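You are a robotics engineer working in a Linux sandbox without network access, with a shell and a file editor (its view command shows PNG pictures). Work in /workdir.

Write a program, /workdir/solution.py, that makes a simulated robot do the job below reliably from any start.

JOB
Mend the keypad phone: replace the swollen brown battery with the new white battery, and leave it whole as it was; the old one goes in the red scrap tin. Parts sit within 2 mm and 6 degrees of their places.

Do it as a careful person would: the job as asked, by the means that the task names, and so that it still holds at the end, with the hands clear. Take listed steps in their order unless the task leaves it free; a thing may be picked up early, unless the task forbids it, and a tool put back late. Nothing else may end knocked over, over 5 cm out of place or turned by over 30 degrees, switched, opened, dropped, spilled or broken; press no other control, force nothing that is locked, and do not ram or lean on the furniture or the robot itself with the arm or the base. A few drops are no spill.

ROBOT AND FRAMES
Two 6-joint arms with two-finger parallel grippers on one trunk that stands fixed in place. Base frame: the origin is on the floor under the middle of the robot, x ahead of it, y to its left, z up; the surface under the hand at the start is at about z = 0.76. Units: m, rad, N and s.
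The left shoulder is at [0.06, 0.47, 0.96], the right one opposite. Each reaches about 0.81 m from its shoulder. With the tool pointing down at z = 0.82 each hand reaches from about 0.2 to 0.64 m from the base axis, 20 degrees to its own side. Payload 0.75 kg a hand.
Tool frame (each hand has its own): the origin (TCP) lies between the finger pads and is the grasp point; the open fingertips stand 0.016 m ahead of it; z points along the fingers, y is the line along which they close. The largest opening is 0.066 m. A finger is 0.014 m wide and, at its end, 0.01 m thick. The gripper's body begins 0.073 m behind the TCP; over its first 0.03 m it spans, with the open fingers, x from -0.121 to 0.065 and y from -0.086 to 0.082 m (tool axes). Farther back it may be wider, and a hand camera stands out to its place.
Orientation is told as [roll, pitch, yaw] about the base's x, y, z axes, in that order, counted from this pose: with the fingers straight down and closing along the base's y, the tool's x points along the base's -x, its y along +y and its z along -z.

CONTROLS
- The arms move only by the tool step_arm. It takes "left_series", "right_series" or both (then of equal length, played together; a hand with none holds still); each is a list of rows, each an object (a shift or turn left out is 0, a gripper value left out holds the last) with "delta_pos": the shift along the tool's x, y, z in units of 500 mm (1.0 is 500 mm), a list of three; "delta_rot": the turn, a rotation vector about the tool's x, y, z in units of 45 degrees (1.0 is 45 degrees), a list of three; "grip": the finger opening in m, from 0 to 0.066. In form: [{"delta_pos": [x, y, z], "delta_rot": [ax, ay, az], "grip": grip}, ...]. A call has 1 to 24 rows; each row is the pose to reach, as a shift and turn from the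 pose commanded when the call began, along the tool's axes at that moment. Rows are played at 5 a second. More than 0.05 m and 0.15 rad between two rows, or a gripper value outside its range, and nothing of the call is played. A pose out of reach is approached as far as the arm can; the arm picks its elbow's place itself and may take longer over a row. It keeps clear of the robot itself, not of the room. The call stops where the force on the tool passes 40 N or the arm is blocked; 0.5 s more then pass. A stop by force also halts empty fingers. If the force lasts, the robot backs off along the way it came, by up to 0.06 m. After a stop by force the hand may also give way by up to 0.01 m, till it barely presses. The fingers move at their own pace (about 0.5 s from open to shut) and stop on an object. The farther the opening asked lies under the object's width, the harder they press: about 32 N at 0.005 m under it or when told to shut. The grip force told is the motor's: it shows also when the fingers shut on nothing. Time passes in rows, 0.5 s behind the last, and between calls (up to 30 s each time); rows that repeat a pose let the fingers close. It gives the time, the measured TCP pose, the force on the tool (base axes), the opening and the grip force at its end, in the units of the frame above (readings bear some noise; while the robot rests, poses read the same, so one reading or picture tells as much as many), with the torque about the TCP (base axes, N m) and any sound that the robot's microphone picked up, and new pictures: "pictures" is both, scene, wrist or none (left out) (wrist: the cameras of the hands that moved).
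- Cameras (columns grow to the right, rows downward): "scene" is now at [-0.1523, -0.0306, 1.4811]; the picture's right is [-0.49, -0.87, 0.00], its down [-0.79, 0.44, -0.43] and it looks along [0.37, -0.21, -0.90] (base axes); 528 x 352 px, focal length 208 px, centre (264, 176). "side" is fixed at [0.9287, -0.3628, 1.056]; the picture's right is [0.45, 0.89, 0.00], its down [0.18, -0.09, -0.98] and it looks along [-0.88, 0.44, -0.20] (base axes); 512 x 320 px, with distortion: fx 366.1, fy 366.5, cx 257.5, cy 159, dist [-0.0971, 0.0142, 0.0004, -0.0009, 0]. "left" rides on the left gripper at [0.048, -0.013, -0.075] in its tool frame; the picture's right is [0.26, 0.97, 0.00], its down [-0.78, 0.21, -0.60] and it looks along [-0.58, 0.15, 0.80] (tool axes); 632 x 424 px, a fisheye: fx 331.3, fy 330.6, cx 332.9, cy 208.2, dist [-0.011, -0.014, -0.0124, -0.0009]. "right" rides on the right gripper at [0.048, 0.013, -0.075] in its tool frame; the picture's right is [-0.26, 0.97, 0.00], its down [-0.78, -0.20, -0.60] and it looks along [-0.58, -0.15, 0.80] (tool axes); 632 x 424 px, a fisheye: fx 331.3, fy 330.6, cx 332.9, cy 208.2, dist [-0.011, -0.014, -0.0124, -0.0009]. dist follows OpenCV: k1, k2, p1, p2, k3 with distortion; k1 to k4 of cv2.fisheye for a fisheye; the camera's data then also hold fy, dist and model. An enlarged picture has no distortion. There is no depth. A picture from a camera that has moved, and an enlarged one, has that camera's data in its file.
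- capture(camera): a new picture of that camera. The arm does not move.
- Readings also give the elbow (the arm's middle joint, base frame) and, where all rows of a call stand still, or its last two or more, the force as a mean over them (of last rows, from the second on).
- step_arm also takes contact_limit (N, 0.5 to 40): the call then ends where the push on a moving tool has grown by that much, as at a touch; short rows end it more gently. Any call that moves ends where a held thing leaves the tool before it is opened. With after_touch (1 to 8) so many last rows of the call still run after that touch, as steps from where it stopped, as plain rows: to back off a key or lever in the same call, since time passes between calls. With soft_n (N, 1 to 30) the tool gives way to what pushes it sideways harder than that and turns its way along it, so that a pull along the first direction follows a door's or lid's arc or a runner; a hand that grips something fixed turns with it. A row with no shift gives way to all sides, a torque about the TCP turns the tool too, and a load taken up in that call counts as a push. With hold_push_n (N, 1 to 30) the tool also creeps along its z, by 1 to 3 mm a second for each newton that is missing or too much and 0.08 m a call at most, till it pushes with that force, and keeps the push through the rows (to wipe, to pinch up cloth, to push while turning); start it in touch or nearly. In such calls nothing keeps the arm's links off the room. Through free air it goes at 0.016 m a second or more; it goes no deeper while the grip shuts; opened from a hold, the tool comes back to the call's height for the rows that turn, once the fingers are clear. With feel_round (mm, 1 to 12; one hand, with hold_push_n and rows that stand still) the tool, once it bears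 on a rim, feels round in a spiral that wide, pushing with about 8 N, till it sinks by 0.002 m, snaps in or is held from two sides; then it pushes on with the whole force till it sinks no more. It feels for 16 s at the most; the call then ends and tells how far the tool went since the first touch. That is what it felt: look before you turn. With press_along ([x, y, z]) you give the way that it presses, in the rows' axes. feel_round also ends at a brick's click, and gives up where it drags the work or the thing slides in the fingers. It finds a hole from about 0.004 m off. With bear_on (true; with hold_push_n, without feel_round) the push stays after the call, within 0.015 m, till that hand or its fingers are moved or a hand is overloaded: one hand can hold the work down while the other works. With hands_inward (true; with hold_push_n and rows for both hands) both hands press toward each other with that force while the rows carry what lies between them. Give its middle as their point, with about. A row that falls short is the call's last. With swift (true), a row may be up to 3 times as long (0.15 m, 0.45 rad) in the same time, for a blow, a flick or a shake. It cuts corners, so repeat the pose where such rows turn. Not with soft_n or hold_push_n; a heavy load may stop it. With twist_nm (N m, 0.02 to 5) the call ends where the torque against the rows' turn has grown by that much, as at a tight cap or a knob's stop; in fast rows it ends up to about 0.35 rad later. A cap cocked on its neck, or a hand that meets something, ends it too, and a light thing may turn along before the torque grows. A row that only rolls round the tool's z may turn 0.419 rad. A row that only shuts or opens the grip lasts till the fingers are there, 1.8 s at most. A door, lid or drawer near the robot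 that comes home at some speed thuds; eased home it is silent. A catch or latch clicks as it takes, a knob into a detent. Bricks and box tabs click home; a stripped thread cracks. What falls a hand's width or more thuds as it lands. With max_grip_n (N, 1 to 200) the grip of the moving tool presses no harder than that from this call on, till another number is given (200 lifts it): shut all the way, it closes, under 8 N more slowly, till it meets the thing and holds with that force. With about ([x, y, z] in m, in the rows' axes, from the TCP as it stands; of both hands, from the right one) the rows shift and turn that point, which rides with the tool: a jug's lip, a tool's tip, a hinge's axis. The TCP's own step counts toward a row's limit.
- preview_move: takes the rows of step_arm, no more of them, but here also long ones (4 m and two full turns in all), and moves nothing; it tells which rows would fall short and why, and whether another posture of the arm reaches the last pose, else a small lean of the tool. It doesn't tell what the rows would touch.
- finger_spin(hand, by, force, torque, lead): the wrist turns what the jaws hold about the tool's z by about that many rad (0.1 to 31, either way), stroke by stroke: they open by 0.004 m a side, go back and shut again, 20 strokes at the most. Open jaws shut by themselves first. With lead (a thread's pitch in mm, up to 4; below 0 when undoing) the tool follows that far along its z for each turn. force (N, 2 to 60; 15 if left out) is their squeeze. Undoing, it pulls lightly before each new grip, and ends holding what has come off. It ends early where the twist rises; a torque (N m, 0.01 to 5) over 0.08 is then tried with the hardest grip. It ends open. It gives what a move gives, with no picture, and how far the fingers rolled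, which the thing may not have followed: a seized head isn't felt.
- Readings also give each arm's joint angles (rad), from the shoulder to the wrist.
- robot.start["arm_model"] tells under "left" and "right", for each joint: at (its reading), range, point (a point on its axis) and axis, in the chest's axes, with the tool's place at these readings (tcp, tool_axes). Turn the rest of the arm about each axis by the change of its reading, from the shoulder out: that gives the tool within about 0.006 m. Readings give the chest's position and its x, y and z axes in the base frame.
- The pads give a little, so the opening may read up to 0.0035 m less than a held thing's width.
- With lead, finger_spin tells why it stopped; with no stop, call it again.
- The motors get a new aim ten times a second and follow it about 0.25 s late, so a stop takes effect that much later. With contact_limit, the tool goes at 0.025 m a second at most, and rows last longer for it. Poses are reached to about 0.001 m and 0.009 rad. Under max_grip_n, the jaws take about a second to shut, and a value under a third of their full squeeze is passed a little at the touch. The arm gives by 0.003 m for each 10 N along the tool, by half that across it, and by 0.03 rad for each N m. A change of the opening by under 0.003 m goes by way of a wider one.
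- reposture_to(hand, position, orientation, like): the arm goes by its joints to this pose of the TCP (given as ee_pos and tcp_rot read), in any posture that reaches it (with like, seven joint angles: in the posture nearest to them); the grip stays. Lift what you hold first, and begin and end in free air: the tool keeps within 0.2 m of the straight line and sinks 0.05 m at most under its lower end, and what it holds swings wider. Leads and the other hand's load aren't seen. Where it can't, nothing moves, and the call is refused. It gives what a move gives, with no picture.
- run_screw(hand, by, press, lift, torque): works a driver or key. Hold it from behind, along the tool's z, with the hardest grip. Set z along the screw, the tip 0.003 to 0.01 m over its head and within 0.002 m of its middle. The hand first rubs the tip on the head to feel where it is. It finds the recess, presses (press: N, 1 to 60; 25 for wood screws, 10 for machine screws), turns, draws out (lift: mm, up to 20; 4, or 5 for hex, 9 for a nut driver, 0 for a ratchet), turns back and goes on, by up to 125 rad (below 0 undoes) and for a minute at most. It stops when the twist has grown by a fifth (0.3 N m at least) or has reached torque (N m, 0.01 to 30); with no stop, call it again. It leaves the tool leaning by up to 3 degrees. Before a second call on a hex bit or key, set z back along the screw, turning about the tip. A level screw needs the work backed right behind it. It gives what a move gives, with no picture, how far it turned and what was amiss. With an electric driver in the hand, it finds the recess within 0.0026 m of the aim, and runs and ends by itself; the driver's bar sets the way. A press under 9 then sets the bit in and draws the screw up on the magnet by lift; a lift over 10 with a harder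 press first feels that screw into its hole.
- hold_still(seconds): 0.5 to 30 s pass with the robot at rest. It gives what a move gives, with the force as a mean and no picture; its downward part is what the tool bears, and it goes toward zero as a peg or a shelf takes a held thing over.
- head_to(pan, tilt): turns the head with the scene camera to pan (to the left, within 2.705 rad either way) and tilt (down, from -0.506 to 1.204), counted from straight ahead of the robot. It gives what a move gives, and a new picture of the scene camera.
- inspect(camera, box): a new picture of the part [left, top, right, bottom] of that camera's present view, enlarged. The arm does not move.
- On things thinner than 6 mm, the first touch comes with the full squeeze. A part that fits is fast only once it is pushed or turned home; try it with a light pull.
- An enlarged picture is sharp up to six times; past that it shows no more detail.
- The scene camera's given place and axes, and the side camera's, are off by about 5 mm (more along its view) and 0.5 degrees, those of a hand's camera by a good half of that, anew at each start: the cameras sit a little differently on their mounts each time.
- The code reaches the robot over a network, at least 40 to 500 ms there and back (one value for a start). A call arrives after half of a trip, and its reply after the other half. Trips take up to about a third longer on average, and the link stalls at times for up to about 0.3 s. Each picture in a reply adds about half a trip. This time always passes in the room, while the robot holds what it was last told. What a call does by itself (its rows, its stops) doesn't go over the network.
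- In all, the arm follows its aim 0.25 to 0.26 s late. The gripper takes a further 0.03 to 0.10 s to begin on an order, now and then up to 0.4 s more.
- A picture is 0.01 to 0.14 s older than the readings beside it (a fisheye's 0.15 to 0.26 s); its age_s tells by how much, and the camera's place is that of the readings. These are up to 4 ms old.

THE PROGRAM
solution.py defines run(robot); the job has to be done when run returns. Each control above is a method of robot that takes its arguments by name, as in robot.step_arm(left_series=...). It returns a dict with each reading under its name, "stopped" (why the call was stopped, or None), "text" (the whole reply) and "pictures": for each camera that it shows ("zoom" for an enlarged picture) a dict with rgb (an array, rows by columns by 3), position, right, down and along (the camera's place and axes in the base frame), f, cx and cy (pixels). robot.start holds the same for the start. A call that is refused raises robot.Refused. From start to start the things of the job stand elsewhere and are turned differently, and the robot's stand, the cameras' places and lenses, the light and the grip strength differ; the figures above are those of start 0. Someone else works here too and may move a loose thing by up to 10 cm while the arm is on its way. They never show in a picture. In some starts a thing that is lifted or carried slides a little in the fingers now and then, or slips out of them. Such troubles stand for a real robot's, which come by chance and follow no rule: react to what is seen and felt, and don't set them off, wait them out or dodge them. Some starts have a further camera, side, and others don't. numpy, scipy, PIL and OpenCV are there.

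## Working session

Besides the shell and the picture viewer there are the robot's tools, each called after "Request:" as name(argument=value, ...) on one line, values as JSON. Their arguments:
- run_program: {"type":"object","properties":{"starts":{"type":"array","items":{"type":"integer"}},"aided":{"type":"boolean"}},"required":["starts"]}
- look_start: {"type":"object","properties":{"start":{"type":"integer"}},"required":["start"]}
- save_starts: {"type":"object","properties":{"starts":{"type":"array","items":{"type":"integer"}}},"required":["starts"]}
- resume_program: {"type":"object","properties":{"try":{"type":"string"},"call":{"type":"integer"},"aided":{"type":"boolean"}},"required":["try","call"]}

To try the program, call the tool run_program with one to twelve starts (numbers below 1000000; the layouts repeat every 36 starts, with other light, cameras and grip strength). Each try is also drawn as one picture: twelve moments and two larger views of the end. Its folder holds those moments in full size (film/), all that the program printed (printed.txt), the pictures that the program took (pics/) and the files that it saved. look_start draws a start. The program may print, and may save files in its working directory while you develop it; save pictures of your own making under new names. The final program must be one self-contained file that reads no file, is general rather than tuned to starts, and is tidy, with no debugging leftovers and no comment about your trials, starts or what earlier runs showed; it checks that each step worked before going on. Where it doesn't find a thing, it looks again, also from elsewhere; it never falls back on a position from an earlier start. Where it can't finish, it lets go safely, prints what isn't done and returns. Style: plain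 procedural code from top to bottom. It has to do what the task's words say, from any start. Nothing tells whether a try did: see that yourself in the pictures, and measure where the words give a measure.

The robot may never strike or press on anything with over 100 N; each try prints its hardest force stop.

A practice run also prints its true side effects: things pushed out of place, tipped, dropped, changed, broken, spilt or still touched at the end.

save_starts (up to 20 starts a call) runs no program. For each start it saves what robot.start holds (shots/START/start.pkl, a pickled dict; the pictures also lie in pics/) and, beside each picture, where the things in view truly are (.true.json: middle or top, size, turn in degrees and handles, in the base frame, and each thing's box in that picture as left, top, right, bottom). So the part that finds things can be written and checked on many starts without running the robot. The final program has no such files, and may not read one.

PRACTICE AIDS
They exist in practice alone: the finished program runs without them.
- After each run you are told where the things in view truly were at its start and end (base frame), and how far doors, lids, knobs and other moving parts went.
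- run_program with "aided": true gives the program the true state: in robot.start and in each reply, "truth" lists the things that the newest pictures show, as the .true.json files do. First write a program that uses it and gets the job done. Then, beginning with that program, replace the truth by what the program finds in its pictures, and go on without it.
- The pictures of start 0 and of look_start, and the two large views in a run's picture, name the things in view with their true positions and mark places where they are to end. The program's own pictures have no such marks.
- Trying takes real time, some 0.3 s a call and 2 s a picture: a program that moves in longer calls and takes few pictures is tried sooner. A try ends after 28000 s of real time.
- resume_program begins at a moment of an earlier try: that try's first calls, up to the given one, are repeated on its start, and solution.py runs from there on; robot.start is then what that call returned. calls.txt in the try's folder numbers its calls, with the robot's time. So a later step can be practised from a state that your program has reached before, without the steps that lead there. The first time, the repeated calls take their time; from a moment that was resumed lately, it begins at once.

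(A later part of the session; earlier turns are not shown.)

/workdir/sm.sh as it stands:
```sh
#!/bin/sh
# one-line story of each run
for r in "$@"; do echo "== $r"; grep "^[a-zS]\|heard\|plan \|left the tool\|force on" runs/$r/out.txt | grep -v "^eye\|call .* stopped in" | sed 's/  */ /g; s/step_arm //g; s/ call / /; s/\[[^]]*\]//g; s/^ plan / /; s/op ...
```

Request:
run_program(starts=[50,77,82,83,84,85,86,87,88,89,90,91], aided=true)

```text
start 50: the program ran to its end; ended at 621 s after 284 calls; force stops 0; side effects: none; picture: runs/049_start50/film.png
truly, at the start (base frame, m): black keypad phone middle [0.5, -0.062, 0.768], turned -130.0 degrees; new white battery middle [0.539, 0.12, 0.765], turned 15.0 degrees; teal battery cover middle [0.486, -0.05, 0.772], turned -130.0 degrees; tin top [0.463, -0.217, 0.764], turned -129.0 degrees; battery rest middle [0.558, 0.051, 0.766], turned -134.0 degrees; red scrap tin middle [0.463, -0.217, 0.774], turned -129.0 degrees; soldering iron power button middle [0.573, -0.382, 0.796], slid to -0.0 (shut 0.0, open 0.002); power bank button middle [0.615, -0.324, 0.779], slid to -0.0 (shut 0.0, open 0.002); cordless soldering iron middle [0.621, -0.429, 0.786], turned -45.0 degrees; soldering iron rest middle [0.607, -0.416, 0.774], turned -45.0 degrees
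truly, at the end (base frame, m): black keypad phone middle [0.501, -0.064, 0.768], turned -128.0 degrees; new white battery middle [0.485, -0.052, 0.77], turned -128.0 degrees; teal battery cover middle [0.487, -0.053, 0.772], turned -128.0 degrees; swollen brown battery middle [0.463, -0.21, 0.767], turned 164.0 degrees; tin top [0.463, -0.217, 0.764], turned -129.0 degrees; red scrap tin middle [0.463, -0.217, 0.774], turned -129.0 degrees; soldering iron power button middle [0.573, -0.382, 0.796], slid to -0.0 (shut 0.0, open 0.002); cordless soldering iron middle [0.621, -0.429, 0.786], turned -45.0 degrees; power bank button middle [0.615, -0.324, 0.779], slid to -0.0 (shut 0.0, open 0.002); soldering iron rest middle [0.607, -0.416, 0.774], turned -45.0 degrees; wireless power bank middle [0.69, -0.364, 0.769], turned -135.0 degrees
truly, parts that move: soldering iron power button slides from 0 (shut) to 2 (open) mm: -0 at the start, -0 to -0 on the way, -0 at the end; power bank button slides from 0 (shut) to 2 (open) mm: -0 at the start, -0 to -0 on the way, -0 at the end; charger power button slides from 0 (shut) to 2 (open) mm: -0 at the start, -0 to -0 on the way, -0 at the end; charger lid turns from 0 (shut) to 105 (open) degrees: -0 at the start, -0 to -0 on the way, -0 at the end; hot plate dial turns from -50 (shut) to 50 (open) degrees: -50 at the start, -50 to -50 on the way, -50 at the end
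Setback: practice drop
The phone is mended.

start 77: the program ran to its end; ended at 587 s after 280 calls; force stops 0; side effects: none; picture: runs/049_start77/film.png
truly, at the start (base frame, m): black keypad phone middle [0.424, -0.063, 0.768], turned -96.0 degrees; new white battery middle [0.473, 0.147, 0.763], turned -133.0 degrees; teal battery cover middle [0.406, -0.061, 0.772], turned -96.0 degrees; tin top [0.477, -0.191, 0.764], turned -106.0 degrees; battery rest middle [0.551, -0.015, 0.766], turned -96.0 degrees; red scrap tin middle [0.477, -0.191, 0.774], turned -106.0 degrees; charging board middle [0.65, -0.01, 0.763], turned -86.0 degrees; red opened phone middle [0.635, 0.32, 0.764], turned -90.0 degrees; hot plate dial middle [0.785, 0.172, 0.788], turned to -50.0 degrees (shut -50.0, open 50.0)
truly, at the end (base frame, m): black keypad phone middle [0.424, -0.057, 0.768], turned -94.0 degrees; new white battery middle [0.404, -0.055, 0.77], turned -94.0 degrees; teal battery cover middle [0.406, -0.056, 0.772], turned -94.0 degrees; swollen brown battery middle [0.461, -0.179, 0.767], turned -146.0 degrees; tin top [0.477, -0.191, 0.764], turned -106.0 degrees; red scrap tin middle [0.477, -0.191, 0.774], turned -106.0 degrees; red opened phone middle [0.635, 0.32, 0.764], turned -90.0 degrees
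truly, parts that move: hot plate dial turns from -50 (shut) to 50 (open) degrees: -50 at the start, -50 to -50 on the way, -50 at the end; power bank button slides from 0 (shut) to 2 (open) mm: -0 at the start, -0 to -0 on the way, -0 at the end; soldering iron power button slides from 0 (shut) to 2 (open) mm: -0 at the start, -0 to -0 on the way, -0 at the end; charger power button slides from 0 (shut) to 2 (open) mm: -0 at the start, -0 to -0 on the way, -0 at the end; charger lid turns from 0 (shut) to 105 (open) degrees: -0 at the start, -0 to -0 on the way, -0 at the end; hot plate power button slides from 0 (shut) to 2 (open) mm: -0 at the start, -0 to -0 on the way, -0 at the end
Setback: the right arm stopped short: stopped in row 15 (right hand): the held thing left the tool; the commanded pose is now the measured one
Setback: practice drop
Setback: practice drop
Setback: practice drop
The phone is mended.

start 82: the program ran to its end; ended at 465 s after 215 calls; force stops 0; side effects: none; picture: runs/049_start82/film.png
truly, at the start (base frame, m): black keypad phone middle [0.341, -0.015, 0.768], turned -70.0 degrees; new white battery middle [0.287, 0.116, 0.763], turned 162.0 degrees; teal battery cover middle [0.324, -0.022, 0.772], turned -70.0 degrees; tin top [0.458, -0.148, 0.764], turned -97.0 degrees; red scrap tin middle [0.458, -0.148, 0.774], turned -97.0 degrees; battery rest middle [0.484, 0.06, 0.766], turned -67.0 degrees; charging board middle [0.6, 0.04, 0.763], turned -86.0 degrees; power bank button middle [0.664, -0.095, 0.779], slid to -0.0 (shut 0.0, open 0.002); cordless soldering iron middle [0.743, -0.165, 0.786], turned 0.0 degrees
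truly, at the end (base frame, m): black keypad phone middle [0.347, -0.009, 0.768], turned -73.0 degrees; new white battery middle [0.328, -0.014, 0.77], turned -73.0 degrees; teal battery cover middle [0.329, -0.014, 0.772], turned -73.0 degrees; swollen brown battery middle [0.461, -0.148, 0.767], turned -29.0 degrees; tin top [0.46, -0.147, 0.764], turned -97.0 degrees; red scrap tin middle [0.46, -0.147, 0.774], turned -97.0 degrees; red opened phone middle [0.585, 0.37, 0.764], turned -90.0 degrees; battery rest middle [0.484, 0.06, 0.766], turned -67.0 degrees
truly, parts that move: power bank button slides from 0 (shut) to 2 (open) mm: -0 at the start, -0 to -0 on the way, -0 at the end; charger lid turns from 0 (shut) to 105 (open) degrees: -0 at the start, -0 to -0 on the way, -0 at the end; hot plate dial turns from -50 (shut) to 50 (open) degrees: -50 at the start, -50 to -50 on the way, -50 at the end; soldering iron power button slides from 0 (shut) to 2 (open) mm: -0 at the start, -0 to -0 on the way, -0 at the end; charger power button slides from 0 (shut) to 2 (open) mm: -0 at the start, -0 to -0 on the way, -0 at the end
Setback: practice drop
The phone is mended.

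start 83: the program ran to its end; ended at 640 s after 283 calls; force stops 0; side effects: none; picture: runs/049_start83/film.png
truly, at the start (base frame, m): black keypad phone middle [0.407, -0.015, 0.768], turned -91.0 degrees; new white battery middle [0.422, 0.146, 0.765], turned 54.0 degrees; teal battery cover middle [0.388, -0.015, 0.772], turned -91.0 degrees; tin top [0.349, -0.126, 0.764], turned -112.0 degrees; red scrap tin middle [0.349, -0.126, 0.774], turned -112.0 degrees; battery rest middle [0.448, 0.098, 0.766], turned -66.0 degrees; charging board middle [0.6, 0.04, 0.763], turned -86.0 degrees
truly, at the end (base frame, m): black keypad phone middle [0.404, -0.007, 0.768], turned -86.0 degrees; new white battery middle [0.385, -0.008, 0.77], turned -86.0 degrees; teal battery cover middle [0.386, -0.008, 0.772], turned -86.0 degrees; swollen brown battery middle [0.341, -0.122, 0.767], turned -20.0 degrees; tin top [0.347, -0.121, 0.764], turned -112.0 degrees; red scrap tin middle [0.347, -0.121, 0.774], turned -112.0 degrees; red opened phone middle [0.585, 0.37, 0.764], turned -90.0 degrees; battery rest middle [0.448, 0.098, 0.766], turned -66.0 degrees
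truly, parts that move: power bank button slides from 0 (shut) to 2 (open) mm: -0 at the start, -0 to -0 on the way, -0 at the end; charger lid turns from 0 (shut) to 105 (open) degrees: -0 at the start, -0 to -0 on the way, -0 at the end; hot plate dial turns from -50 (shut) to 50 (open) degrees: -50 at the start, -50 to -50 on the way, -50 at the end; soldering iron power button slides from 0 (shut) to 2 (open) mm: -0 at the start, -0 to -0 on the way, -0 at the end; charger power button slides from 0 (shut) to 2 (open) mm: -0 at the start, -0 to -0 on the way, -0 at the end; hot plate power button slides from 0 (shut) to 2 (open) mm: -0 at the start, -0 to -0 on the way, -0 at the end
Setback: the right arm stopped short: stopped in row 17 (right hand): the held thing left the tool; the commanded pose is now the measured one
Setback: the left arm stopped short: stopped in row 13 (left hand): the held thing left the tool; the commanded pose is now the measured one
Setback: practice drop
Setback: the cover lies otherwise than it seemed
The phone is mended.

start 84: the program ran to its end; ended at 1072 s after 386 calls; force stops 0; side effects: none; picture: runs/049_start84/film.png
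truly, at the start (base frame, m): black keypad phone middle [0.471, -0.179, 0.768], turned -64.0 degrees; new white battery middle [0.436, -0.1, 0.763], turned -38.0 degrees; teal battery cover middle [0.454, -0.187, 0.772], turned -64.0 degrees; tin top [0.31, -0.144, 0.764], turned -1.0 degrees; battery rest middle [0.318, 0.05, 0.766], turned -91.0 degrees; red scrap tin middle [0.31, -0.144, 0.774], turned -1.0 degrees; charging board middle [0.6, -0.01, 0.763], turned -86.0 degrees; power bank button middle [0.664, -0.145, 0.779], slid to -0.0 (shut 0.0, open 0.002); charger power button middle [0.727, -0.032, 0.785], slid to -0.0 (shut 0.0, open 0.002); soldering iron power button middle [0.675, -0.215, 0.796], slid to -0.0 (shut 0.0, open 0.002); red opened phone middle [0.585, 0.32, 0.764], turned -90.0 degrees
truly, at the end (base frame, m): black keypad phone middle [0.413, 0.035, 0.768], turned -13.0 degrees; new white battery middle [0.436, -0.1, 0.763], turned -38.0 degrees; teal battery cover middle [0.291, 0.161, 0.764], turned -8.0 degrees; swollen brown battery middle [0.335, -0.07, 0.777], turned -90.0 degrees; tin top [0.31, -0.144, 0.764], turned -1.0 degrees; red scrap tin middle [0.31, -0.144, 0.774], turned -1.0 degrees; red opened phone middle [0.585, 0.32, 0.764], turned -90.0 degrees; battery rest middle [0.318, 0.05, 0.766], turned -91.0 degrees; soldering iron power button middle [0.675, -0.215, 0.796], slid to -0.0 (shut 0.0, open 0.002)
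truly, parts that move: power bank button slides from 0 (shut) to 2 (open) mm: -0 at the start, -0 to -0 on the way, -0 at the end; charger power button slides from 0 (shut) to 2 (open) mm: -0 at the start, -0 to -0 on the way, -0 at the end; soldering iron power button slides from 0 (shut) to 2 (open) mm: -0 at the start, -0 to -0 on the way, -0 at the end; charger lid turns from 0 (shut) to 105 (open) degrees: -0 at the start, -0 to -0 on the way, -0 at the end; hot plate dial turns from -50 (shut) to 50 (open) degrees: -50 at the start, -50 to -50 on the way, -50 at the end
Setback: practice drop
Setback: practice drop
Setback: the old battery is not to be seen
Setback: the old battery is not to be seen
Setback: the old battery is not to be seen
Setback: the old battery is not to be seen
Setback: the old battery is not to be seen
Setback: the old battery is not to be seen
Setback: the old battery is not to be seen
Setback: the old battery is not to be seen
Setback: the old battery is not to be seen
Setback: the old battery is not to be seen
Setback: the old battery is not to be seen
Setback: the old battery is not to be seen
Setback: the old battery is not to be seen
Setback: the old battery is not to be seen
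Setback: the old battery is not to be seen
Setback: the old battery is not to be seen
Setback: the old battery is not to be seen
Setback: the old battery is not to be seen
Setback: the old battery is not to be seen
Setback: the old battery is not to be seen
Setback: the old battery is not to be seen
Setback: the old battery is not to be seen
Not done: putting the old battery in the tin, fitting the new battery, leaving the phone closed and in its place, making sure that the old battery is still in the tin

start 85: the program ran to its end; ended at 521 s after 228 calls; force stops 0; side effects: none; picture: runs/049_start85/film.png
truly, at the start (base frame, m): black keypad phone middle [0.504, 0.058, 0.768], turned -91.0 degrees; new white battery middle [0.353, 0.076, 0.763], turned -113.0 degrees; teal battery cover middle [0.485, 0.059, 0.772], turned -91.0 degrees; tin top [0.439, -0.074, 0.764], turned 166.0 degrees; battery rest middle [0.456, 0.161, 0.766], turned -110.0 degrees; red scrap tin middle [0.439, -0.074, 0.774], turned 166.0 degrees; charging board middle [0.65, 0.09, 0.763], turned -86.0 degrees
truly, at the end (base frame, m): black keypad phone middle [0.507, 0.055, 0.768], turned -89.0 degrees; new white battery middle [0.487, 0.055, 0.77], turned -89.0 degrees; teal battery cover middle [0.488, 0.055, 0.772], turned -89.0 degrees; swollen brown battery middle [0.444, -0.081, 0.767], turned -126.0 degrees; tin top [0.443, -0.082, 0.764], turned 167.0 degrees; battery rest middle [0.456, 0.161, 0.766], turned -110.0 degrees; red scrap tin middle [0.443, -0.082, 0.774], turned 167.0 degrees; red opened phone middle [0.635, 0.42, 0.764], turned -90.0 degrees
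truly, parts that move: power bank button slides from 0 (shut) to 2 (open) mm: -0 at the start, -0 to -0 on the way, -0 at the end; charger power button slides from 0 (shut) to 2 (open) mm: -0 at the start, -0 to -0 on the way, -0 at the end; charger lid turns from 0 (shut) to 105 (open) degrees: -0 at the start, -0 to -0 on the way, -0 at the end; hot plate dial turns from -50 (shut) to 50 (open) degrees: -50 at the start, -50 to -50 on the way, -50 at the end
The phone is mended.

start 86: the program ran to its end; ended at 874 s after 313 calls; force stops 0; side effects: none; picture: runs/049_start86/film.png
truly, at the start (base frame, m): black keypad phone middle [0.5, -0.063, 0.768], turned -130.0 degrees; new white battery middle [0.539, 0.12, 0.765], turned 15.0 degrees; teal battery cover middle [0.486, -0.051, 0.772], turned -130.0 degrees; tin top [0.463, -0.217, 0.764], turned -129.0 degrees; red scrap tin middle [0.463, -0.217, 0.774], turned -129.0 degrees; power bank button middle [0.614, -0.325, 0.779], slid to -0.0 (shut 0.0, open 0.002); cordless soldering iron middle [0.62, -0.43, 0.786], turned -45.0 degrees; soldering iron rest middle [0.607, -0.416, 0.774], turned -45.0 degrees; charging board middle [0.665, -0.184, 0.763], turned -131.0 degrees; wireless power bank middle [0.689, -0.364, 0.769], turned -135.0 degrees; charger power button middle [0.739, -0.289, 0.785], slid to -0.0 (shut 0.0, open 0.002); battery rest middle [0.559, 0.051, 0.766], turned -134.0 degrees
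truly, at the end (base frame, m): black keypad phone middle [0.5, -0.06, 0.768], turned -131.0 degrees; new white battery middle [0.485, -0.047, 0.77], turned -131.0 degrees; teal battery cover middle [0.486, -0.048, 0.772], turned -131.0 degrees; swollen brown battery middle [0.464, -0.216, 0.767], turned 164.0 degrees; tin top [0.463, -0.217, 0.764], turned -129.0 degrees; red scrap tin middle [0.463, -0.217, 0.774], turned -129.0 degrees; soldering iron power button middle [0.573, -0.382, 0.796], slid to -0.0 (shut 0.0, open 0.002); cordless soldering iron middle [0.62, -0.43, 0.786], turned -45.0 degrees; power bank button middle [0.614, -0.325, 0.779], slid to -0.0 (shut 0.0, open 0.002); soldering iron rest middle [0.607, -0.416, 0.774], turned -45.0 degrees; wireless power bank middle [0.689, -0.364, 0.769], turned -135.0 degrees
truly, parts that move: power bank button slides from 0 (shut) to 2 (open) mm: -0 at the start, -0 to -0 on the way, -0 at the end; charger power button slides from 0 (shut) to 2 (open) mm: -0 at the start, -0 to -0 on the way, -0 at the end; soldering iron power button slides from 0 (shut) to 2 (open) mm: -0 at the start, -0 to -0 on the way, -0 at the end; charger lid turns from 0 (shut) to 105 (open) degrees: -0 at the start, -0 to -0 on the way, -0 at the end; hot plate dial turns from -50 (shut) to 50 (open) degrees: -50 at the start, -50 to -50 on the way, -50 at the end
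Setback: practice drop
Setback: the fingers do not get down to the cover
Setback: practice drop
Setback: practice drop
The phone is mended.

start 87: the program ran to its end; ended at 1526 s after 469 calls; force stops 0; side effects: none; picture: runs/049_start87/film.png
truly, at the start (base frame, m): black keypad phone middle [0.382, 0.041, 0.768], turned -73.0 degrees; new white battery middle [0.482, 0.009, 0.763], turned -1.0 degrees; teal battery cover middle [0.364, 0.035, 0.772], turned -73.0 degrees; tin top [0.464, -0.093, 0.764], turned -92.0 degrees; red scrap tin middle [0.464, -0.093, 0.774], turned -92.0 degrees; battery rest middle [0.42, 0.147, 0.766], turned -76.0 degrees; charging board middle [0.65, 0.09, 0.763], turned -86.0 degrees; power bank button middle [0.714, -0.045, 0.779], slid to -0.0 (shut 0.0, open 0.002); red opened phone middle [0.635, 0.42, 0.764], turned -90.0 degrees
truly, at the end (base frame, m): black keypad phone middle [0.382, 0.044, 0.768], turned -73.0 degrees; new white battery middle [0.482, 0.009, 0.763], turned -1.0 degrees; teal battery cover middle [0.327, 0.093, 0.764], turned -55.0 degrees; swollen brown battery middle [0.374, 0.024, 0.774], turned -66.0 degrees; tin top [0.464, -0.093, 0.764], turned -92.0 degrees; battery rest middle [0.42, 0.147, 0.766], turned -76.0 degrees; red scrap tin middle [0.464, -0.093, 0.774], turned -92.0 degrees; red opened phone middle [0.635, 0.42, 0.764], turned -90.0 degrees
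truly, parts that move: power bank button slides from 0 (shut) to 2 (open) mm: -0 at the start, -0 to -0 on the way, -0 at the end; charger lid turns from 0 (shut) to 105 (open) degrees: -0 at the start, -0 to -0 on the way, -0 at the end; hot plate dial turns from -50 (shut) to 50 (open) degrees: -50 at the start, -50 to -50 on the way, -50 at the end; soldering iron power button slides from 0 (shut) to 2 (open) mm: -0 at the start, -0 to -0 on the way, -0 at the end; charger power button slides from 0 (shut) to 2 (open) mm: -0 at the start, -0 to -0 on the way, -0 at the end
Setback: practice drop
Setback: practice drop
Setback: the old battery is not where it was
Setback: the old battery is not where it was
Setback: the old battery is not where it was
Setback: the old battery is not where it was
Setback: the old battery is not where it was
Setback: the old battery is not where it was
Setback: the old battery is not where it was
Setback: the old battery is not where it was
Setback: the old battery is not where it was
Setback: the old battery is not where it was
Setback: the old battery is not where it was
Setback: the old battery is not where it was
Setback: the old battery is not where it was
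Setback: the old battery is not where it was
Setback: the old battery is not where it was
Setback: the old battery is not where it was
Setback: the old battery is not where it was
Setback: the old battery is not where it was
Setback: the old battery is not where it was
Setback: the old battery is not where it was
Setback: the old battery is not where it was
Setback: the old battery is not where it was
Setback: the old battery is not where it was
Not done: putting the old battery in the tin, fitting the new battery, leaving the phone closed and in its place, making sure that the old battery is still in the tin

start 88: the program ran to its end; ended at 1440 s after 504 calls; force stops 0; side effects: none; picture: runs/049_start88/film.png
truly, at the start (base frame, m): black keypad phone middle [0.455, -0.02, 0.768], turned -56.0 degrees; new white battery middle [0.349, 0.199, 0.763], turned 77.0 degrees; teal battery cover middle [0.439, -0.031, 0.772], turned -56.0 degrees; tin top [0.346, -0.158, 0.764], turned -89.0 degrees; red scrap tin middle [0.346, -0.158, 0.774], turned -89.0 degrees; battery rest middle [0.334, 0.1, 0.766], turned -99.0 degrees; power bank button middle [0.664, -0.095, 0.779], slid to -0.0 (shut 0.0, open 0.002); charging board middle [0.6, 0.04, 0.763], turned -86.0 degrees; cordless soldering iron middle [0.742, -0.165, 0.786], turned 0.0 degrees; soldering iron rest middle [0.724, -0.165, 0.774], turned 0.0 degrees; wireless power bank middle [0.745, -0.07, 0.769], turned -90.0 degrees; red opened phone middle [0.585, 0.37, 0.764], turned -90.0 degrees
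truly, at the end (base frame, m): black keypad phone middle [0.428, -0.008, 0.768], turned -11.0 degrees; new white battery middle [0.349, 0.199, 0.763], turned 77.0 degrees; teal battery cover middle [0.367, -0.033, 0.764], turned 5.0 degrees; swollen brown battery middle [0.38, -0.095, 0.778], turned 1.0 degrees; tin top [0.346, -0.158, 0.764], turned -89.0 degrees; red scrap tin middle [0.346, -0.158, 0.774], turned -89.0 degrees; battery rest middle [0.334, 0.1, 0.766], turned -99.0 degrees; red opened phone middle [0.585, 0.37, 0.764], turned -90.0 degrees
truly, parts that move: power bank button slides from 0 (shut) to 2 (open) mm: -0 at the start, -0 to -0 on the way, -0 at the end; charger lid turns from 0 (shut) to 105 (open) degrees: -0 at the start, -0 to -0 on the way, -0 at the end; hot plate dial turns from -50 (shut) to 50 (open) degrees: -50 at the start, -50 to -50 on the way, -50 at the end; charger power button slides from 0 (shut) to 2 (open) mm: -0 at the start, -0 to -0 on the way, -0 at the end; soldering iron power button slides from 0 (shut) to 2 (open) mm: -0 at the start, -0 to -0 on the way, -0 at the end; hot plate power button slides from 0 (shut) to 2 (open) mm: -0 at the start, -0 to -0 on the way, -0 at the end
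Setback: practice drop
Setback: practice drop
Setback: practice drop
Setback: the old battery lies otherwise than it seemed
Setback: the old battery is not where it was
Setback: the old battery lies otherwise than it seemed
Setback: the old battery is not where it was
Setback: the old battery lies otherwise than it seemed
Setback: the old battery lies otherwise than it seemed
Setback: the old battery lies otherwise than it seemed
Setback: the old battery lies otherwise than it seemed
Setback: the old battery lies otherwise than it seemed
Setback: the old battery lies otherwise than it seemed
Setback: the old battery lies otherwise than it seemed
Setback: the old battery lies otherwise than it seemed
Setback: the old battery lies otherwise than it seemed
Setback: the old battery lies otherwise than it seemed
Setback: the old battery lies otherwise than it seemed
Setback: the old battery lies otherwise than it seemed
Setback: the old battery lies otherwise than it seemed
Setback: the old battery lies otherwise than it seemed
Setback: the old battery lies otherwise than it seemed
Setback: the old battery lies otherwise than it seemed
Setback: the old battery lies otherwise than it seemed
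Setback: the old battery lies otherwise than it seemed
Not done: putting the old battery in the tin, fitting the new battery, leaving the phone closed and in its place, making sure that the old battery is still in the tin

start 89: the program ran to its end; ended at 776 s after 336 calls; force stops 1, the hardest at 42 N; side effects: none; picture: runs/049_start89/film.png
truly, at the start (base frame, m): black keypad phone middle [0.462, -0.145, 0.768], turned -82.0 degrees; new white battery middle [0.287, 0.084, 0.763], turned 87.0 degrees; teal battery cover middle [0.443, -0.148, 0.772], turned -82.0 degrees; tin top [0.271, -0.065, 0.764], turned 3.0 degrees; battery rest middle [0.443, 0.0, 0.766], turned -60.0 degrees; red scrap tin middle [0.271, -0.065, 0.774], turned 3.0 degrees; charging board middle [0.55, -0.01, 0.763], turned -86.0 degrees; red opened phone middle [0.535, 0.32, 0.764], turned -90.0 degrees; soldering iron power button middle [0.625, -0.215, 0.796], slid to -0.0 (shut 0.0, open 0.002); power bank button middle [0.614, -0.145, 0.779], slid to -0.0 (shut 0.0, open 0.002); charger power button middle [0.677, -0.032, 0.785], slid to -0.0 (shut 0.0, open 0.002); hot plate dial middle [0.685, 0.172, 0.788], turned to -50.0 degrees (shut -50.0, open 50.0); cordless soldering iron middle [0.692, -0.215, 0.786], turned 0.0 degrees; battery charger middle [0.725, 0.0, 0.774], turned -90.0 degrees; charger lid middle [0.737, 0.001, 0.793], turned to -0.0 degrees (shut 0.0, open 105.0); soldering iron rest middle [0.674, -0.215, 0.774], turned 0.0 degrees
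truly, at the end (base frame, m): black keypad phone middle [0.462, -0.143, 0.768], turned -82.0 degrees; new white battery middle [0.442, -0.145, 0.77], turned -81.0 degrees; teal battery cover middle [0.444, -0.145, 0.772], turned -82.0 degrees; swollen brown battery middle [0.273, -0.063, 0.767], turned 94.0 degrees; tin top [0.271, -0.065, 0.764], turned 4.0 degrees; red opened phone middle [0.535, 0.32, 0.764], turned -90.0 degrees; red scrap tin middle [0.271, -0.065, 0.774], turned 4.0 degrees; soldering iron power button middle [0.625, -0.215, 0.796], slid to -0.0 (shut 0.0, open 0.002); power bank button middle [0.614, -0.145, 0.779], slid to -0.0 (shut 0.0, open 0.002); gold back cover middle [0.68, 0.405, 0.763], turned -4.0 degrees; hot plate power button middle [0.693, 0.298, 0.791], slid to -0.0 (shut 0.0, open 0.002); cordless soldering iron middle [0.692, -0.215, 0.786], turned 0.0 degrees; battery rest middle [0.443, 0.0, 0.766], turned -60.0 degrees
truly, parts that move: soldering iron power button slides from 0 (shut) to 2 (open) mm: -0 at the start, -0 to -0 on the way, -0 at the end; power bank button slides from 0 (shut) to 2 (open) mm: -0 at the start, -0 to -0 on the way, -0 at the end; charger power button slides from 0 (shut) to 2 (open) mm: -0 at the start, -0 to -0 on the way, -0 at the end; hot plate dial turns from -50 (shut) to 50 (open) degrees: -50 at the start, -50 to -50 on the way, -50 at the end; charger lid turns from 0 (shut) to 105 (open) degrees: -0 at the start, -0 to -0 on the way, -0 at the end; hot plate power button slides from 0 (shut) to 2 (open) mm: -0 at the start, -0 to -0 on the way, -0 at the end
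Setback: practice drop
Setback: practice drop
Setback: the right arm stopped short: stopped in row 5 (right hand): the force on the tool passed its limit at 42 N (the readings are from after the stop); the commanded pose is now the measured one
The phone is mended.

start 90: the program ran to its end; ended at 719 s after 298 calls; force stops 0; side effects: none; picture: runs/049_start90/film.png
truly, at the start (base frame, m): black keypad phone middle [0.339, -0.015, 0.768], turned -86.0 degrees; new white battery middle [0.425, 0.17, 0.765], turned -162.0 degrees; teal battery cover middle [0.32, -0.016, 0.772], turned -86.0 degrees; tin top [0.372, -0.133, 0.764], turned -94.0 degrees; red scrap tin middle [0.372, -0.133, 0.774], turned -94.0 degrees; battery rest middle [0.429, 0.103, 0.766], turned -113.0 degrees; power bank button middle [0.614, -0.095, 0.779], slid to -0.0 (shut 0.0, open 0.002); charging board middle [0.55, 0.04, 0.763], turned -86.0 degrees; cordless soldering iron middle [0.693, -0.165, 0.786], turned 0.0 degrees; red opened phone middle [0.535, 0.37, 0.764], turned -90.0 degrees; soldering iron rest middle [0.674, -0.165, 0.774], turned 0.0 degrees; charger power button middle [0.677, 0.018, 0.785], slid to -0.0 (shut 0.0, open 0.002); wireless power bank middle [0.695, -0.07, 0.769], turned -90.0 degrees; hot plate dial middle [0.685, 0.222, 0.788], turned to -50.0 degrees (shut -50.0, open 50.0)
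truly, at the end (base frame, m): black keypad phone middle [0.336, -0.016, 0.768], turned -82.0 degrees; new white battery middle [0.316, -0.018, 0.77], turned -82.0 degrees; teal battery cover middle [0.317, -0.018, 0.772], turned -83.0 degrees; swollen brown battery middle [0.376, -0.133, 0.767], turned -28.0 degrees; tin top [0.377, -0.135, 0.764], turned -94.0 degrees; red opened phone middle [0.535, 0.37, 0.764], turned -90.0 degrees; red scrap tin middle [0.377, -0.135, 0.774], turned -94.0 degrees; battery rest middle [0.429, 0.103, 0.766], turned -113.0 degrees; hot plate power button middle [0.693, 0.348, 0.791], slid to -0.0 (shut 0.0, open 0.002); gold back cover middle [0.68, 0.455, 0.763], turned -4.0 degrees
truly, parts that move: power bank button slides from 0 (shut) to 2 (open) mm: -0 at the start, -0 to -0 on the way, -0 at the end; charger power button slides from 0 (shut) to 2 (open) mm: -0 at the start, -0 to -0 on the way, -0 at the end; hot plate dial turns from -50 (shut) to 50 (open) degrees: -50 at the start, -50 to -50 on the way, -50 at the end; hot plate power button slides from 0 (shut) to 2 (open) mm: -0 at the start, -0 to -0 on the way, -0 at the end; charger lid turns from 0 (shut) to 105 (open) degrees: -0 at the start, -0 to -0 on the way, -0 at the end; soldering iron power button slides from 0 (shut) to 2 (open) mm: -0 at the start, -0 to -0 on the way, -0 at the end
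Setback: practice drop
Setback: practice drop
Setback: the cover is not where it was
Setback: practice drop
The phone is mended.

start 91: the program ran to its end; ended at 1209 s after 414 calls; force stops 0; side effects: none; picture: runs/049_start91/film.png
truly, at the start (base frame, m): black keypad phone middle [0.406, 0.013, 0.768], turned -81.0 degrees; new white battery middle [0.317, -0.119, 0.763], turned -37.0 degrees; teal battery cover middle [0.387, 0.01, 0.772], turned -81.0 degrees; tin top [0.485, -0.092, 0.764], turned -92.0 degrees; red scrap tin middle [0.485, -0.092, 0.774], turned -92.0 degrees; battery rest middle [0.404, 0.121, 0.766], turned -101.0 degrees; soldering iron power button middle [0.675, -0.165, 0.796], slid to -0.0 (shut 0.0, open 0.002); power bank button middle [0.664, -0.095, 0.779], slid to -0.0 (shut 0.0, open 0.002); charging board middle [0.6, 0.04, 0.763], turned -86.0 degrees; cordless soldering iron middle [0.742, -0.165, 0.786], turned 0.0 degrees; soldering iron rest middle [0.724, -0.165, 0.774], turned 0.0 degrees; red opened phone middle [0.585, 0.37, 0.764], turned -90.0 degrees
truly, at the end (base frame, m): black keypad phone middle [0.368, -0.002, 0.768], turned 10.0 degrees; new white battery middle [0.317, -0.119, 0.763], turned -37.0 degrees; teal battery cover middle [0.292, 0.152, 0.764], turned -23.0 degrees; swollen brown battery middle [0.407, -0.061, 0.769], turned -8.0 degrees; tin top [0.485, -0.092, 0.764], turned -92.0 degrees; battery rest middle [0.404, 0.121, 0.766], turned -101.0 degrees; red opened phone middle [0.585, 0.37, 0.764], turned -90.0 degrees; red scrap tin middle [0.485, -0.092, 0.774], turned -92.0 degrees
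truly, parts that move: soldering iron power button slides from 0 (shut) to 2 (open) mm: -0 at the start, -0 to -0 on the way, -0 at the end; power bank button slides from 0 (shut) to 2 (open) mm: -0 at the start, -0 to -0 on the way, -0 at the end; charger power button slides from 0 (shut) to 2 (open) mm: -0 at the start, -0 to -0 on the way, -0 at the end; charger lid turns from 0 (shut) to 105 (open) degrees: -0 at the start, -0 to -0 on the way, -0 at the end; hot plate dial turns from -50 (shut) to 50 (open) degrees: -50 at the start, -50 to -50 on the way, -50 at the end
Setback: practice drop
Setback: the cover lies otherwise than it seemed
Setback: practice drop
Setback: the old battery is not where it was
Setback: the fingers do not get down to the old battery
Setback: the old battery is not to be seen
Setback: the old battery is not to be seen
Setback: the old battery is not to be seen
Setback: the old battery is not to be seen
Setback: the old battery is not to be seen
Setback: the old battery is not to be seen
Setback: the old battery is not to be seen
Setback: the old battery is not to be seen
Setback: the old battery is not to be seen
Setback: the old battery is not to be seen
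Setback: the old battery is not to be seen
Setback: the old battery is not to be seen
Setback: the old battery is not to be seen
Setback: the old battery is not to be seen
Setback: the old battery is not to be seen
Setback: the old battery is not to be seen
Setback: the old battery is not to be seen
Setback: the old battery is not to be seen
Setback: the old battery is not to be seen
Setback: the old battery is not to be seen
Setback: the old battery is not to be seen
Not done: putting the old battery in the tin, fitting the new battery, leaving the phone closed and in its place, making sure that the old battery is still in the tin
```

```bash
cd /workdir && ./sm.sh 049_start84 049_start87 049_start88 049_start91 | cut -c1-900; for s in 84 87 88 91; do grep "truth swollen" runs/049_start$s/out.txt | uniq | head -5; ls runs/049_start$s | head -3; ls runs/049_start$s/film; done; cat mont.py o1.py
```

```text
== 049_start84
OPEN 0; opening 100 shift 1.29 ;OPEN 26; opening 0.357 shift 100; 60 pop;OPEN 71;SCRAP 76; old stop 2.56 Ln+0.30  direct 1.82 Rn-0.30;letgo old 0.506;SETBACK practice drop;SCRAP 97; old stop 1.293 RE-0.00  direct 0.81 RF-0.15;letgo old 0.371;SETBACK practice drop;SCRAP 117;SETBACK the old is not to be seen;SCRAP 134;SETBACK the old is not to be seen;SCRAP 146;SETBACK the old is not to be seen;SCRAP 158;SETBACK the old is not to be seen;SCRAP 170;SETBACK the old is not to be seen;SCRAP 182;SETBACK the old is not to be seen;SCRAP 194;SETBACK the old is not to be seen;SCRAP 206;SETBACK the old is not to be seen;SCRAP 218;SETBACK the old is not to be seen;SCRAP 230;SETBACK the old is not to be seen;SCRAP 242;SETBACK the old is not to be seen;SCRAP 254;SETBACK the old is not to be seen;SCRAP 266;SETBACK the old is not to be seen;SCRAP 278;SETBACK the old is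 not to be seen;SCRAP 290;SETBACK th
== 049_start87
OPEN 0; opening 0.558 shift 100; 34 pop;letgo cover 0.83;SETBACK practice drop;OPEN 43;SCRAP 51; old stop 1.233 Ln-0.30  direct 1.07 Rn-0.30;letgo old 0.125;SETBACK practice drop;SCRAP 68; old stop 1.278 Ln+0.45  direct 1.54 Rn-0.60;SETBACK the old is not where it was;SCRAP 86; old stop 1.58 Ln+0.45@16  direct 2.16 RF+0.45;SETBACK the old is not where it was;SCRAP 103; old stop 1.849 LE+0.45  direct 2.36 RF+0.45;SETBACK the old is not where it was;SCRAP 121; old stop 1.8 Ln+0.45@16  direct 2.16 RF+0.45;SETBACK the old is not where it was;SCRAP 139; old stop 2.06 LE-0.45  direct 2.53 RF+0.45;SETBACK the old is not where it was;SCRAP 156; old stop 2.132 LE+0.45  direct 2.51 RF+0.45;SETBACK the old is not where it was;SCRAP 173; old stop 1.945 Ln+0.45@16  direct 2.34 Rn-0.60;SETBACK the old is not where it was;SCRAP 190; old stop 2.206 LE+0.45  direct 3.00 Rn-0.60;SETBACK the old is not whe
== 049_start88
OPEN 0; opening 1.548 shift 0.542 ;OPEN 23; opening 0.357 shift 100; 49 pop;letgo cover 0.574;SETBACK practice drop;OPEN 58;SCRAP 64; old stop 2.563 Rn-0.30  direct 2.32 Rn-0.30;letgo old 0.319;SETBACK practice drop;SCRAP 81; old stop 1.061 Rn+0.15@-16  direct 0.88 Rn-0.00;letgo old 0.307;SETBACK practice drop;SCRAP 110; old stop 1.441 Rn+0.30  direct 0.98 Rn+0.30;SETBACK the old lies otherwise than it seemed;SCRAP 129; old stop 1.578 Rn+0.15@16  direct 1.37 RF-0.30;SETBACK the old is not where it was;SCRAP 147; old stop 1.681 Rn+0.15@16  direct 1.51 Rn+0.30;SETBACK the old lies otherwise than it seemed;SCRAP 165; old stop 1.922 RF-0.30  direct 1.30 RF-0.30;SETBACK the old is not where it was;SCRAP 183; old stop 2.135 RF-0.00  direct 1.47 RF-0.00;SETBACK the old lies otherwise than it seemed;SCRAP 200; old stop 1.716 Rn-0.00@-16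  direct 1.22 Rn-0.30;SETBACK the old lies otherwise than it
== 049_start91
OPEN 0; opening 1.211 shift 0.705 ;OPEN 25; opening 0.374 shift 100; 50 pop;letgo cover 0.521;SETBACK practice drop;OPEN 60; cover stop 1.796 Ln+0.15@24 ;SETBACK the cover lies otherwise than it seemed;OPEN 68; cover stop 2.855 LF-0.00@24 ;OPEN 94;SCRAP 100; old stop 1.889 Rn-0.15  direct 1.70 Rn-0.15;letgo old 0.196;SETBACK practice drop;SCRAP 116; old stop 3.064 RF-0.00  direct 2.73 Rn-0.15;SETBACK the old is not where it was;SCRAP 135; old stop 1.667 Ln+0.30  direct 1.39 RF+0.15;SETBACK the fingers do not get down to the old;SCRAP 159;SETBACK the old is not to be seen;SCRAP 174;SETBACK the old is not to be seen;SCRAP 186;SETBACK the old is not to be seen;SCRAP 198;SETBACK the old is not to be seen;SCRAP 210;SETBACK the old is not to be seen;SCRAP 222;SETBACK the old is not to be seen;SCRAP 234;SETBACK the old is not to be seen;SCRAP 246;SETBACK the old is not to be seen;SCRAP 258;SETB
      truth swollen brown battery [0.41, 0.015, 0.77] 78.0 0
      truth swollen brown battery [0.353, -0.05, 0.763] 9.0 0
      truth swollen brown battery [0.335, -0.07, 0.777] 0.0 90
calls.txt
film
film.png
00_0s.png
01_98s.png
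02_154s.png
03_293s.png
04_473s.png
05_614s.png
06_684s.png
07_791s.png
08_896s.png
09_979s.png
10_1015s.png
11_1072s.png
      truth swollen brown battery [0.363, 0.038, 0.77] 18.0 0
      truth swollen brown battery [0.374, 0.024, 0.774] 24.0 0
calls.txt
film
film.png
00_0s.png
01_109s.png
02_241s.png
03_479s.png
04_640s.png
05_781s.png
06_897s.png
07_1114s.png
08_1186s.png
09_1312s.png
10_1413s.png
11_1526s.png
      truth swollen brown battery [0.426, -0.028, 0.77] 79.0 0
      truth swollen brown battery [0.394, -0.081, 0.769] 95.0 13
      truth swollen brown battery [0.38, -0.095, 0.778] 91.0 38
calls.txt
film
film.png
00_0s.png
01_95s.png
02_265s.png
03_451s.png
04_643s.png
05_757s.png
06_920s.png
07_1080s.png
08_1185s.png
09_1247s.png
10_1343s.png
11_1440s.png
      truth swollen brown battery [0.372, -0.021, 0.77] 99.0 0
      truth swollen brown battery [0.407, -0.061, 0.769] 82.0 24
      truth swollen brown battery [0.407, -0.061, 0.769] 82.0 25
calls.txt
film
film.png
00_0s.png
01_91s.png
02_199s.png
03_446s.png
04_606s.png
05_713s.png
06_822s.png
07_932s.png
08_1030s.png
09_1104s.png
10_1152s.png
11_1209s.png
import sys,cv2,numpy as np,glob,os
def mont(files,out,cols=2,scale=1.0):
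    ims=[]
    for f in files:
        im=cv2.imread(f) if isinstance(f,str) else f
        if scale!=1: im=cv2.resize(im,None,fx=scale,fy=scale,interpolation=cv2.INTER_AREA if scale<1 else cv2.INTER_CUBIC)
        im=im.copy()
        if isinstance(f,str): cv2.putText(im,os.path.basename(f)[:-4],(3,14),0,0.45,(0,255,255),1)
        ims.append(im)
    H=max(i.shape[0] for i in ims);W=max(i.shape[1] for i in ims)
    rows=(len(ims)+cols-1)//cols
    m=np.zeros((rows*H,cols*W,3),np.uint8)
    for k,i in enumerate(ims): m[k//cols*H:k//cols*H+i.shape[0],k%cols*W:k%cols*W+i.shape[1]]=i
    cv2.imwrite(out,m)
if __name__=='__main__':
    mont(sys.argv[3:],'pics/m.png',int(sys.argv[1]),float(sys.argv[2]))
exec(open('p1.py').read().split("if __name__")[0])
import glob
load(0)
def records(f,names=None):
    for i,s in enumerate(pickle.load(open(f'runs/{f}/seen.pkl','rb'))):
        if names and s['name'] not in names: continue
        p=unpack(s['pic']); p=coloured(p); h,w=p['rgb'].shape[:2]
        p['free']=np.unpackbits(s['free'])[:h*w].reshape(h,w).astype(np.float32)
        yield i,p,s
def scene(f,call):
    L=pickle.load(open(f'runs/{f}/log.pkl','rb'))
    for i in range(call,len(L)):
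        if L[i][1].get('camera')=='scene':
            v=coloured(unpack(L[i][2]['pictures']['zoom'])); return dict(v,place=camera_pose(v),free=unhidden(v,[]))
```

```bash
cd /workdir && cat p1.py | head -30; ls runs/049_start84/pics | sed -n 1,200p | tr '\n' ' ' | cut -c1-1500; echo; sed -n '/^scrap_old_battery call 117/,/^scrap_old_battery call 134/p' runs/049_start84/out.txt
```

```text
NOOUT=1
exec(''.join(open(f).read() for f in('a_arm.py','a_things.py','a_see.py','a_find.py','a_plan.py','dev.py')))
import json,time,sys
class Rb: pass
START=pickle.load(open('runs/021_start0/log.pkl','rb'))[0][2]
def load(s):
    rb=Rb(); rb.start=START; set_up(rb)
    rb.truth={}
    for c in('scene','left','right'):
        rb.truth.update({t['name']:t for t in json.load(open(f'shots/{s}/pics/000_{c}.true.json'))['things']})
    PLACES['tin']=true_frame(rb,'red scrap tin',0.788)
    return rb,true_frame(rb,'teal battery cover',0.776),true_frame(rb,'new white battery',0.7653)
def hd(hold):
    R=hold[:3,:3]@DOWN; f=R[1,1]<0; return '%s%+.2f'%('F' if f else 'n',np.arcsin(-R[2,0]))
if __name__=='__main__':
  for s in range(36):
    rb,P,N=load(s); t0=time.time(); b=plan_opening(P)
    if b[0]>=UNFIT: o='NONE'
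    else:
        c,w,hold,h,T=b; z=-T[:3,2]
        A=np.vstack([arm_balls(w,raised(P@hold,e),0.06) for e in(0,.025,HOVER)])
        o='%.2f %-5s %s q2 %.2f | az %4.0f lean %2.0f q2 %.2f clr %2.0f'%(c,w['name'],hd(hold),joints_for(w,P@hold)[2],np.degrees(np.arctan2(z[1],z[0])),np.degrees(np.arccos(z[2])),joints_for(h,P@T)[2],1000*clearance(A,arm_balls(h,P@T,0)))
    W=ways_to_hold(NEW,P@BAY); d=[(c+hold_strain(h,NEW,N@hold),h['name'],hd(hold)) for c,h,hold in W]
    tins=[PLACES['tin']@level([x,0,-0.018],y) for x in(-.015,0,.015) for y in np.radians(np.arange(0,360,30))]
    e=[(c+0.5*min(hold_strain(h,NEW,G@hold) for G in tins),h['name'],hd(hold)) for c,h,hold in W[:8]]
    print('%2d'%s,o,'|| bay %.2f %s %s'%(W[0][0],W[0][1]['name'][0],hd(W[0][2])),'| new %.2f %.1s %s'%min(d),'| tin %.2f %.1s %s'%min(e),'%.1fs'%(time.time()-t0))
000_left.json 000_left.png 000_right.json 000_right.png 000_scene.json 000_scene.png 000_side.json 000_side.png 003_zoom.json 003_zoom.png 007_zoom.json 007_zoom.png 008_scene.json 008_scene.png 009_zoom.json 009_zoom.png 012_zoom.json 012_zoom.png 013_zoom.json 013_zoom.png 015_zoom.json 015_zoom.png 018_zoom.json 018_zoom.png 020_zoom.json 020_zoom.png 023_zoom.json 023_zoom.png 026_zoom.json 026_zoom.png 037_scene.json 037_scene.png 038_zoom.json 038_zoom.png 041_zoom.json 041_zoom.png 043_zoom.json 043_zoom.png 046_zoom.json 046_zoom.png 050_zoom.json 050_zoom.png 052_zoom.json 052_zoom.png 055_zoom.json 055_zoom.png 057_zoom.json 057_zoom.png 059_zoom.json 059_zoom.png 062_zoom.json 062_zoom.png 065_zoom.json 065_zoom.png 067_zoom.json 067_zoom.png 070_zoom.json 070_zoom.png 072_zoom.json 072_zoom.png 084_zoom.json 084_zoom.png 094_scene.json 094_scene.png 095_zoom.json 095_zoom.png 096_scene.json 096_scene.png 097_zoom.json 097_zoom.png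 100_zoom.json 100_zoom.png 102_zoom.json 102_zoom.png 104_zoom.json 104_zoom.png 106_zoom.json 106_zoom.png 109_zoom.json 109_zoom.png 111_zoom.json 111_zoom.png 114_zoom.json 114_zoom.png 117_zoom.json 117_zoom.png 125_scene.json 125_scene.png 126_zoom.json 126_zoom.png 130_zoom.json 130_zoom.png 132_zoom.json 132_zoom.png 134_zoom.json 134_zoom.png 136_zoom.json 136_zoom.png 140_zoom.json 140_zoom.png 149_scene.json 149_scene.png 150_zoom.json 150_zoom.png 151_scene.json 151_scene.png 152_zoom.json 152_zoom.png 154_zoom.json 154_zoom.p

scrap_old_battery call 117
      truth black keypad phone [0.413, 0.035, 0.768] 77.0 0
      truth new white battery [0.436, -0.1, 0.763] 52.0 0
      truth teal battery cover [0.291, 0.161, 0.764] 82.0 0
      truth swollen brown battery [0.335, -0.07, 0.777] 0.0 90
      truth red scrap tin [0.31, -0.144, 0.774] 89.0 0
   spy TIN 0.02 0.854 [ 318.76 -145.61  -90.  ]
   spy TIN 0.28 0.854 [ 318.86 -145.75  -90.  ]
   spy WITH_OLD 0.02 0.766 [417.67  18.48  78.  ]
   spy EMPTY 0.02 0.89 [418.44  17.3   78.  ]
   spy WITH_OLD 0.28 0.767 [416.76  18.83  75.  ]
   spy EMPTY 0.28 0.888 [418.34  16.84  78.  ]
   spy OLD 0.02 0.234 [ 341.03 -102.6   179.09]
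   spy OLD 0.28 passes over 0.686 [ 443.37 -105.67 -126.  ]
   spy OLD 0.28 passes over 0.497 [420.12  17.    69.  ]
      truth black keypad phone [0.413, 0.035, 0.768] 77.0 0
      truth new white battery [0.436, -0.1, 0.763] 52.0 0
      truth teal battery cover [0.291, 0.161, 0.764] 82.0 0
      truth swollen brown battery [0.335, -0.07, 0.777] 0.0 90
      truth red scrap tin [0.31, -0.144, 0.774] 89.0 0
   spy OLD 0.13 passes over 0.67 [ 443.68 -105.39 -126.91]
   spy OLD 0.13 passes over 0.482 [419.57  17.39  71.09]
   spy OLD 0.28 passes over 0.683 [ 443.18 -105.92 -126.  ]
   spy OLD 0.28 passes over 0.474 [418.09  17.48  84.  ]
   spy OLD 0.13 0.588 [338.54 -88.39  11.09]
   spy OLD 0.28 0.588 [338.85 -88.04  12.  ]
   spy OLD 0.13 passes over 0.709 [ 391.51 -107.23 -129.91]
   spy OLD 0.13 0.53 [373.64   6.27  77.09]
   spy OLD 0.28 passes over 0.71 [ 391.04 -106.63 -129.  ]
   spy OLD 0.28 0.528 [373.93   6.99  78.  ]
SETBACK the old battery is not to be seen
scrap_old_battery call 134
```

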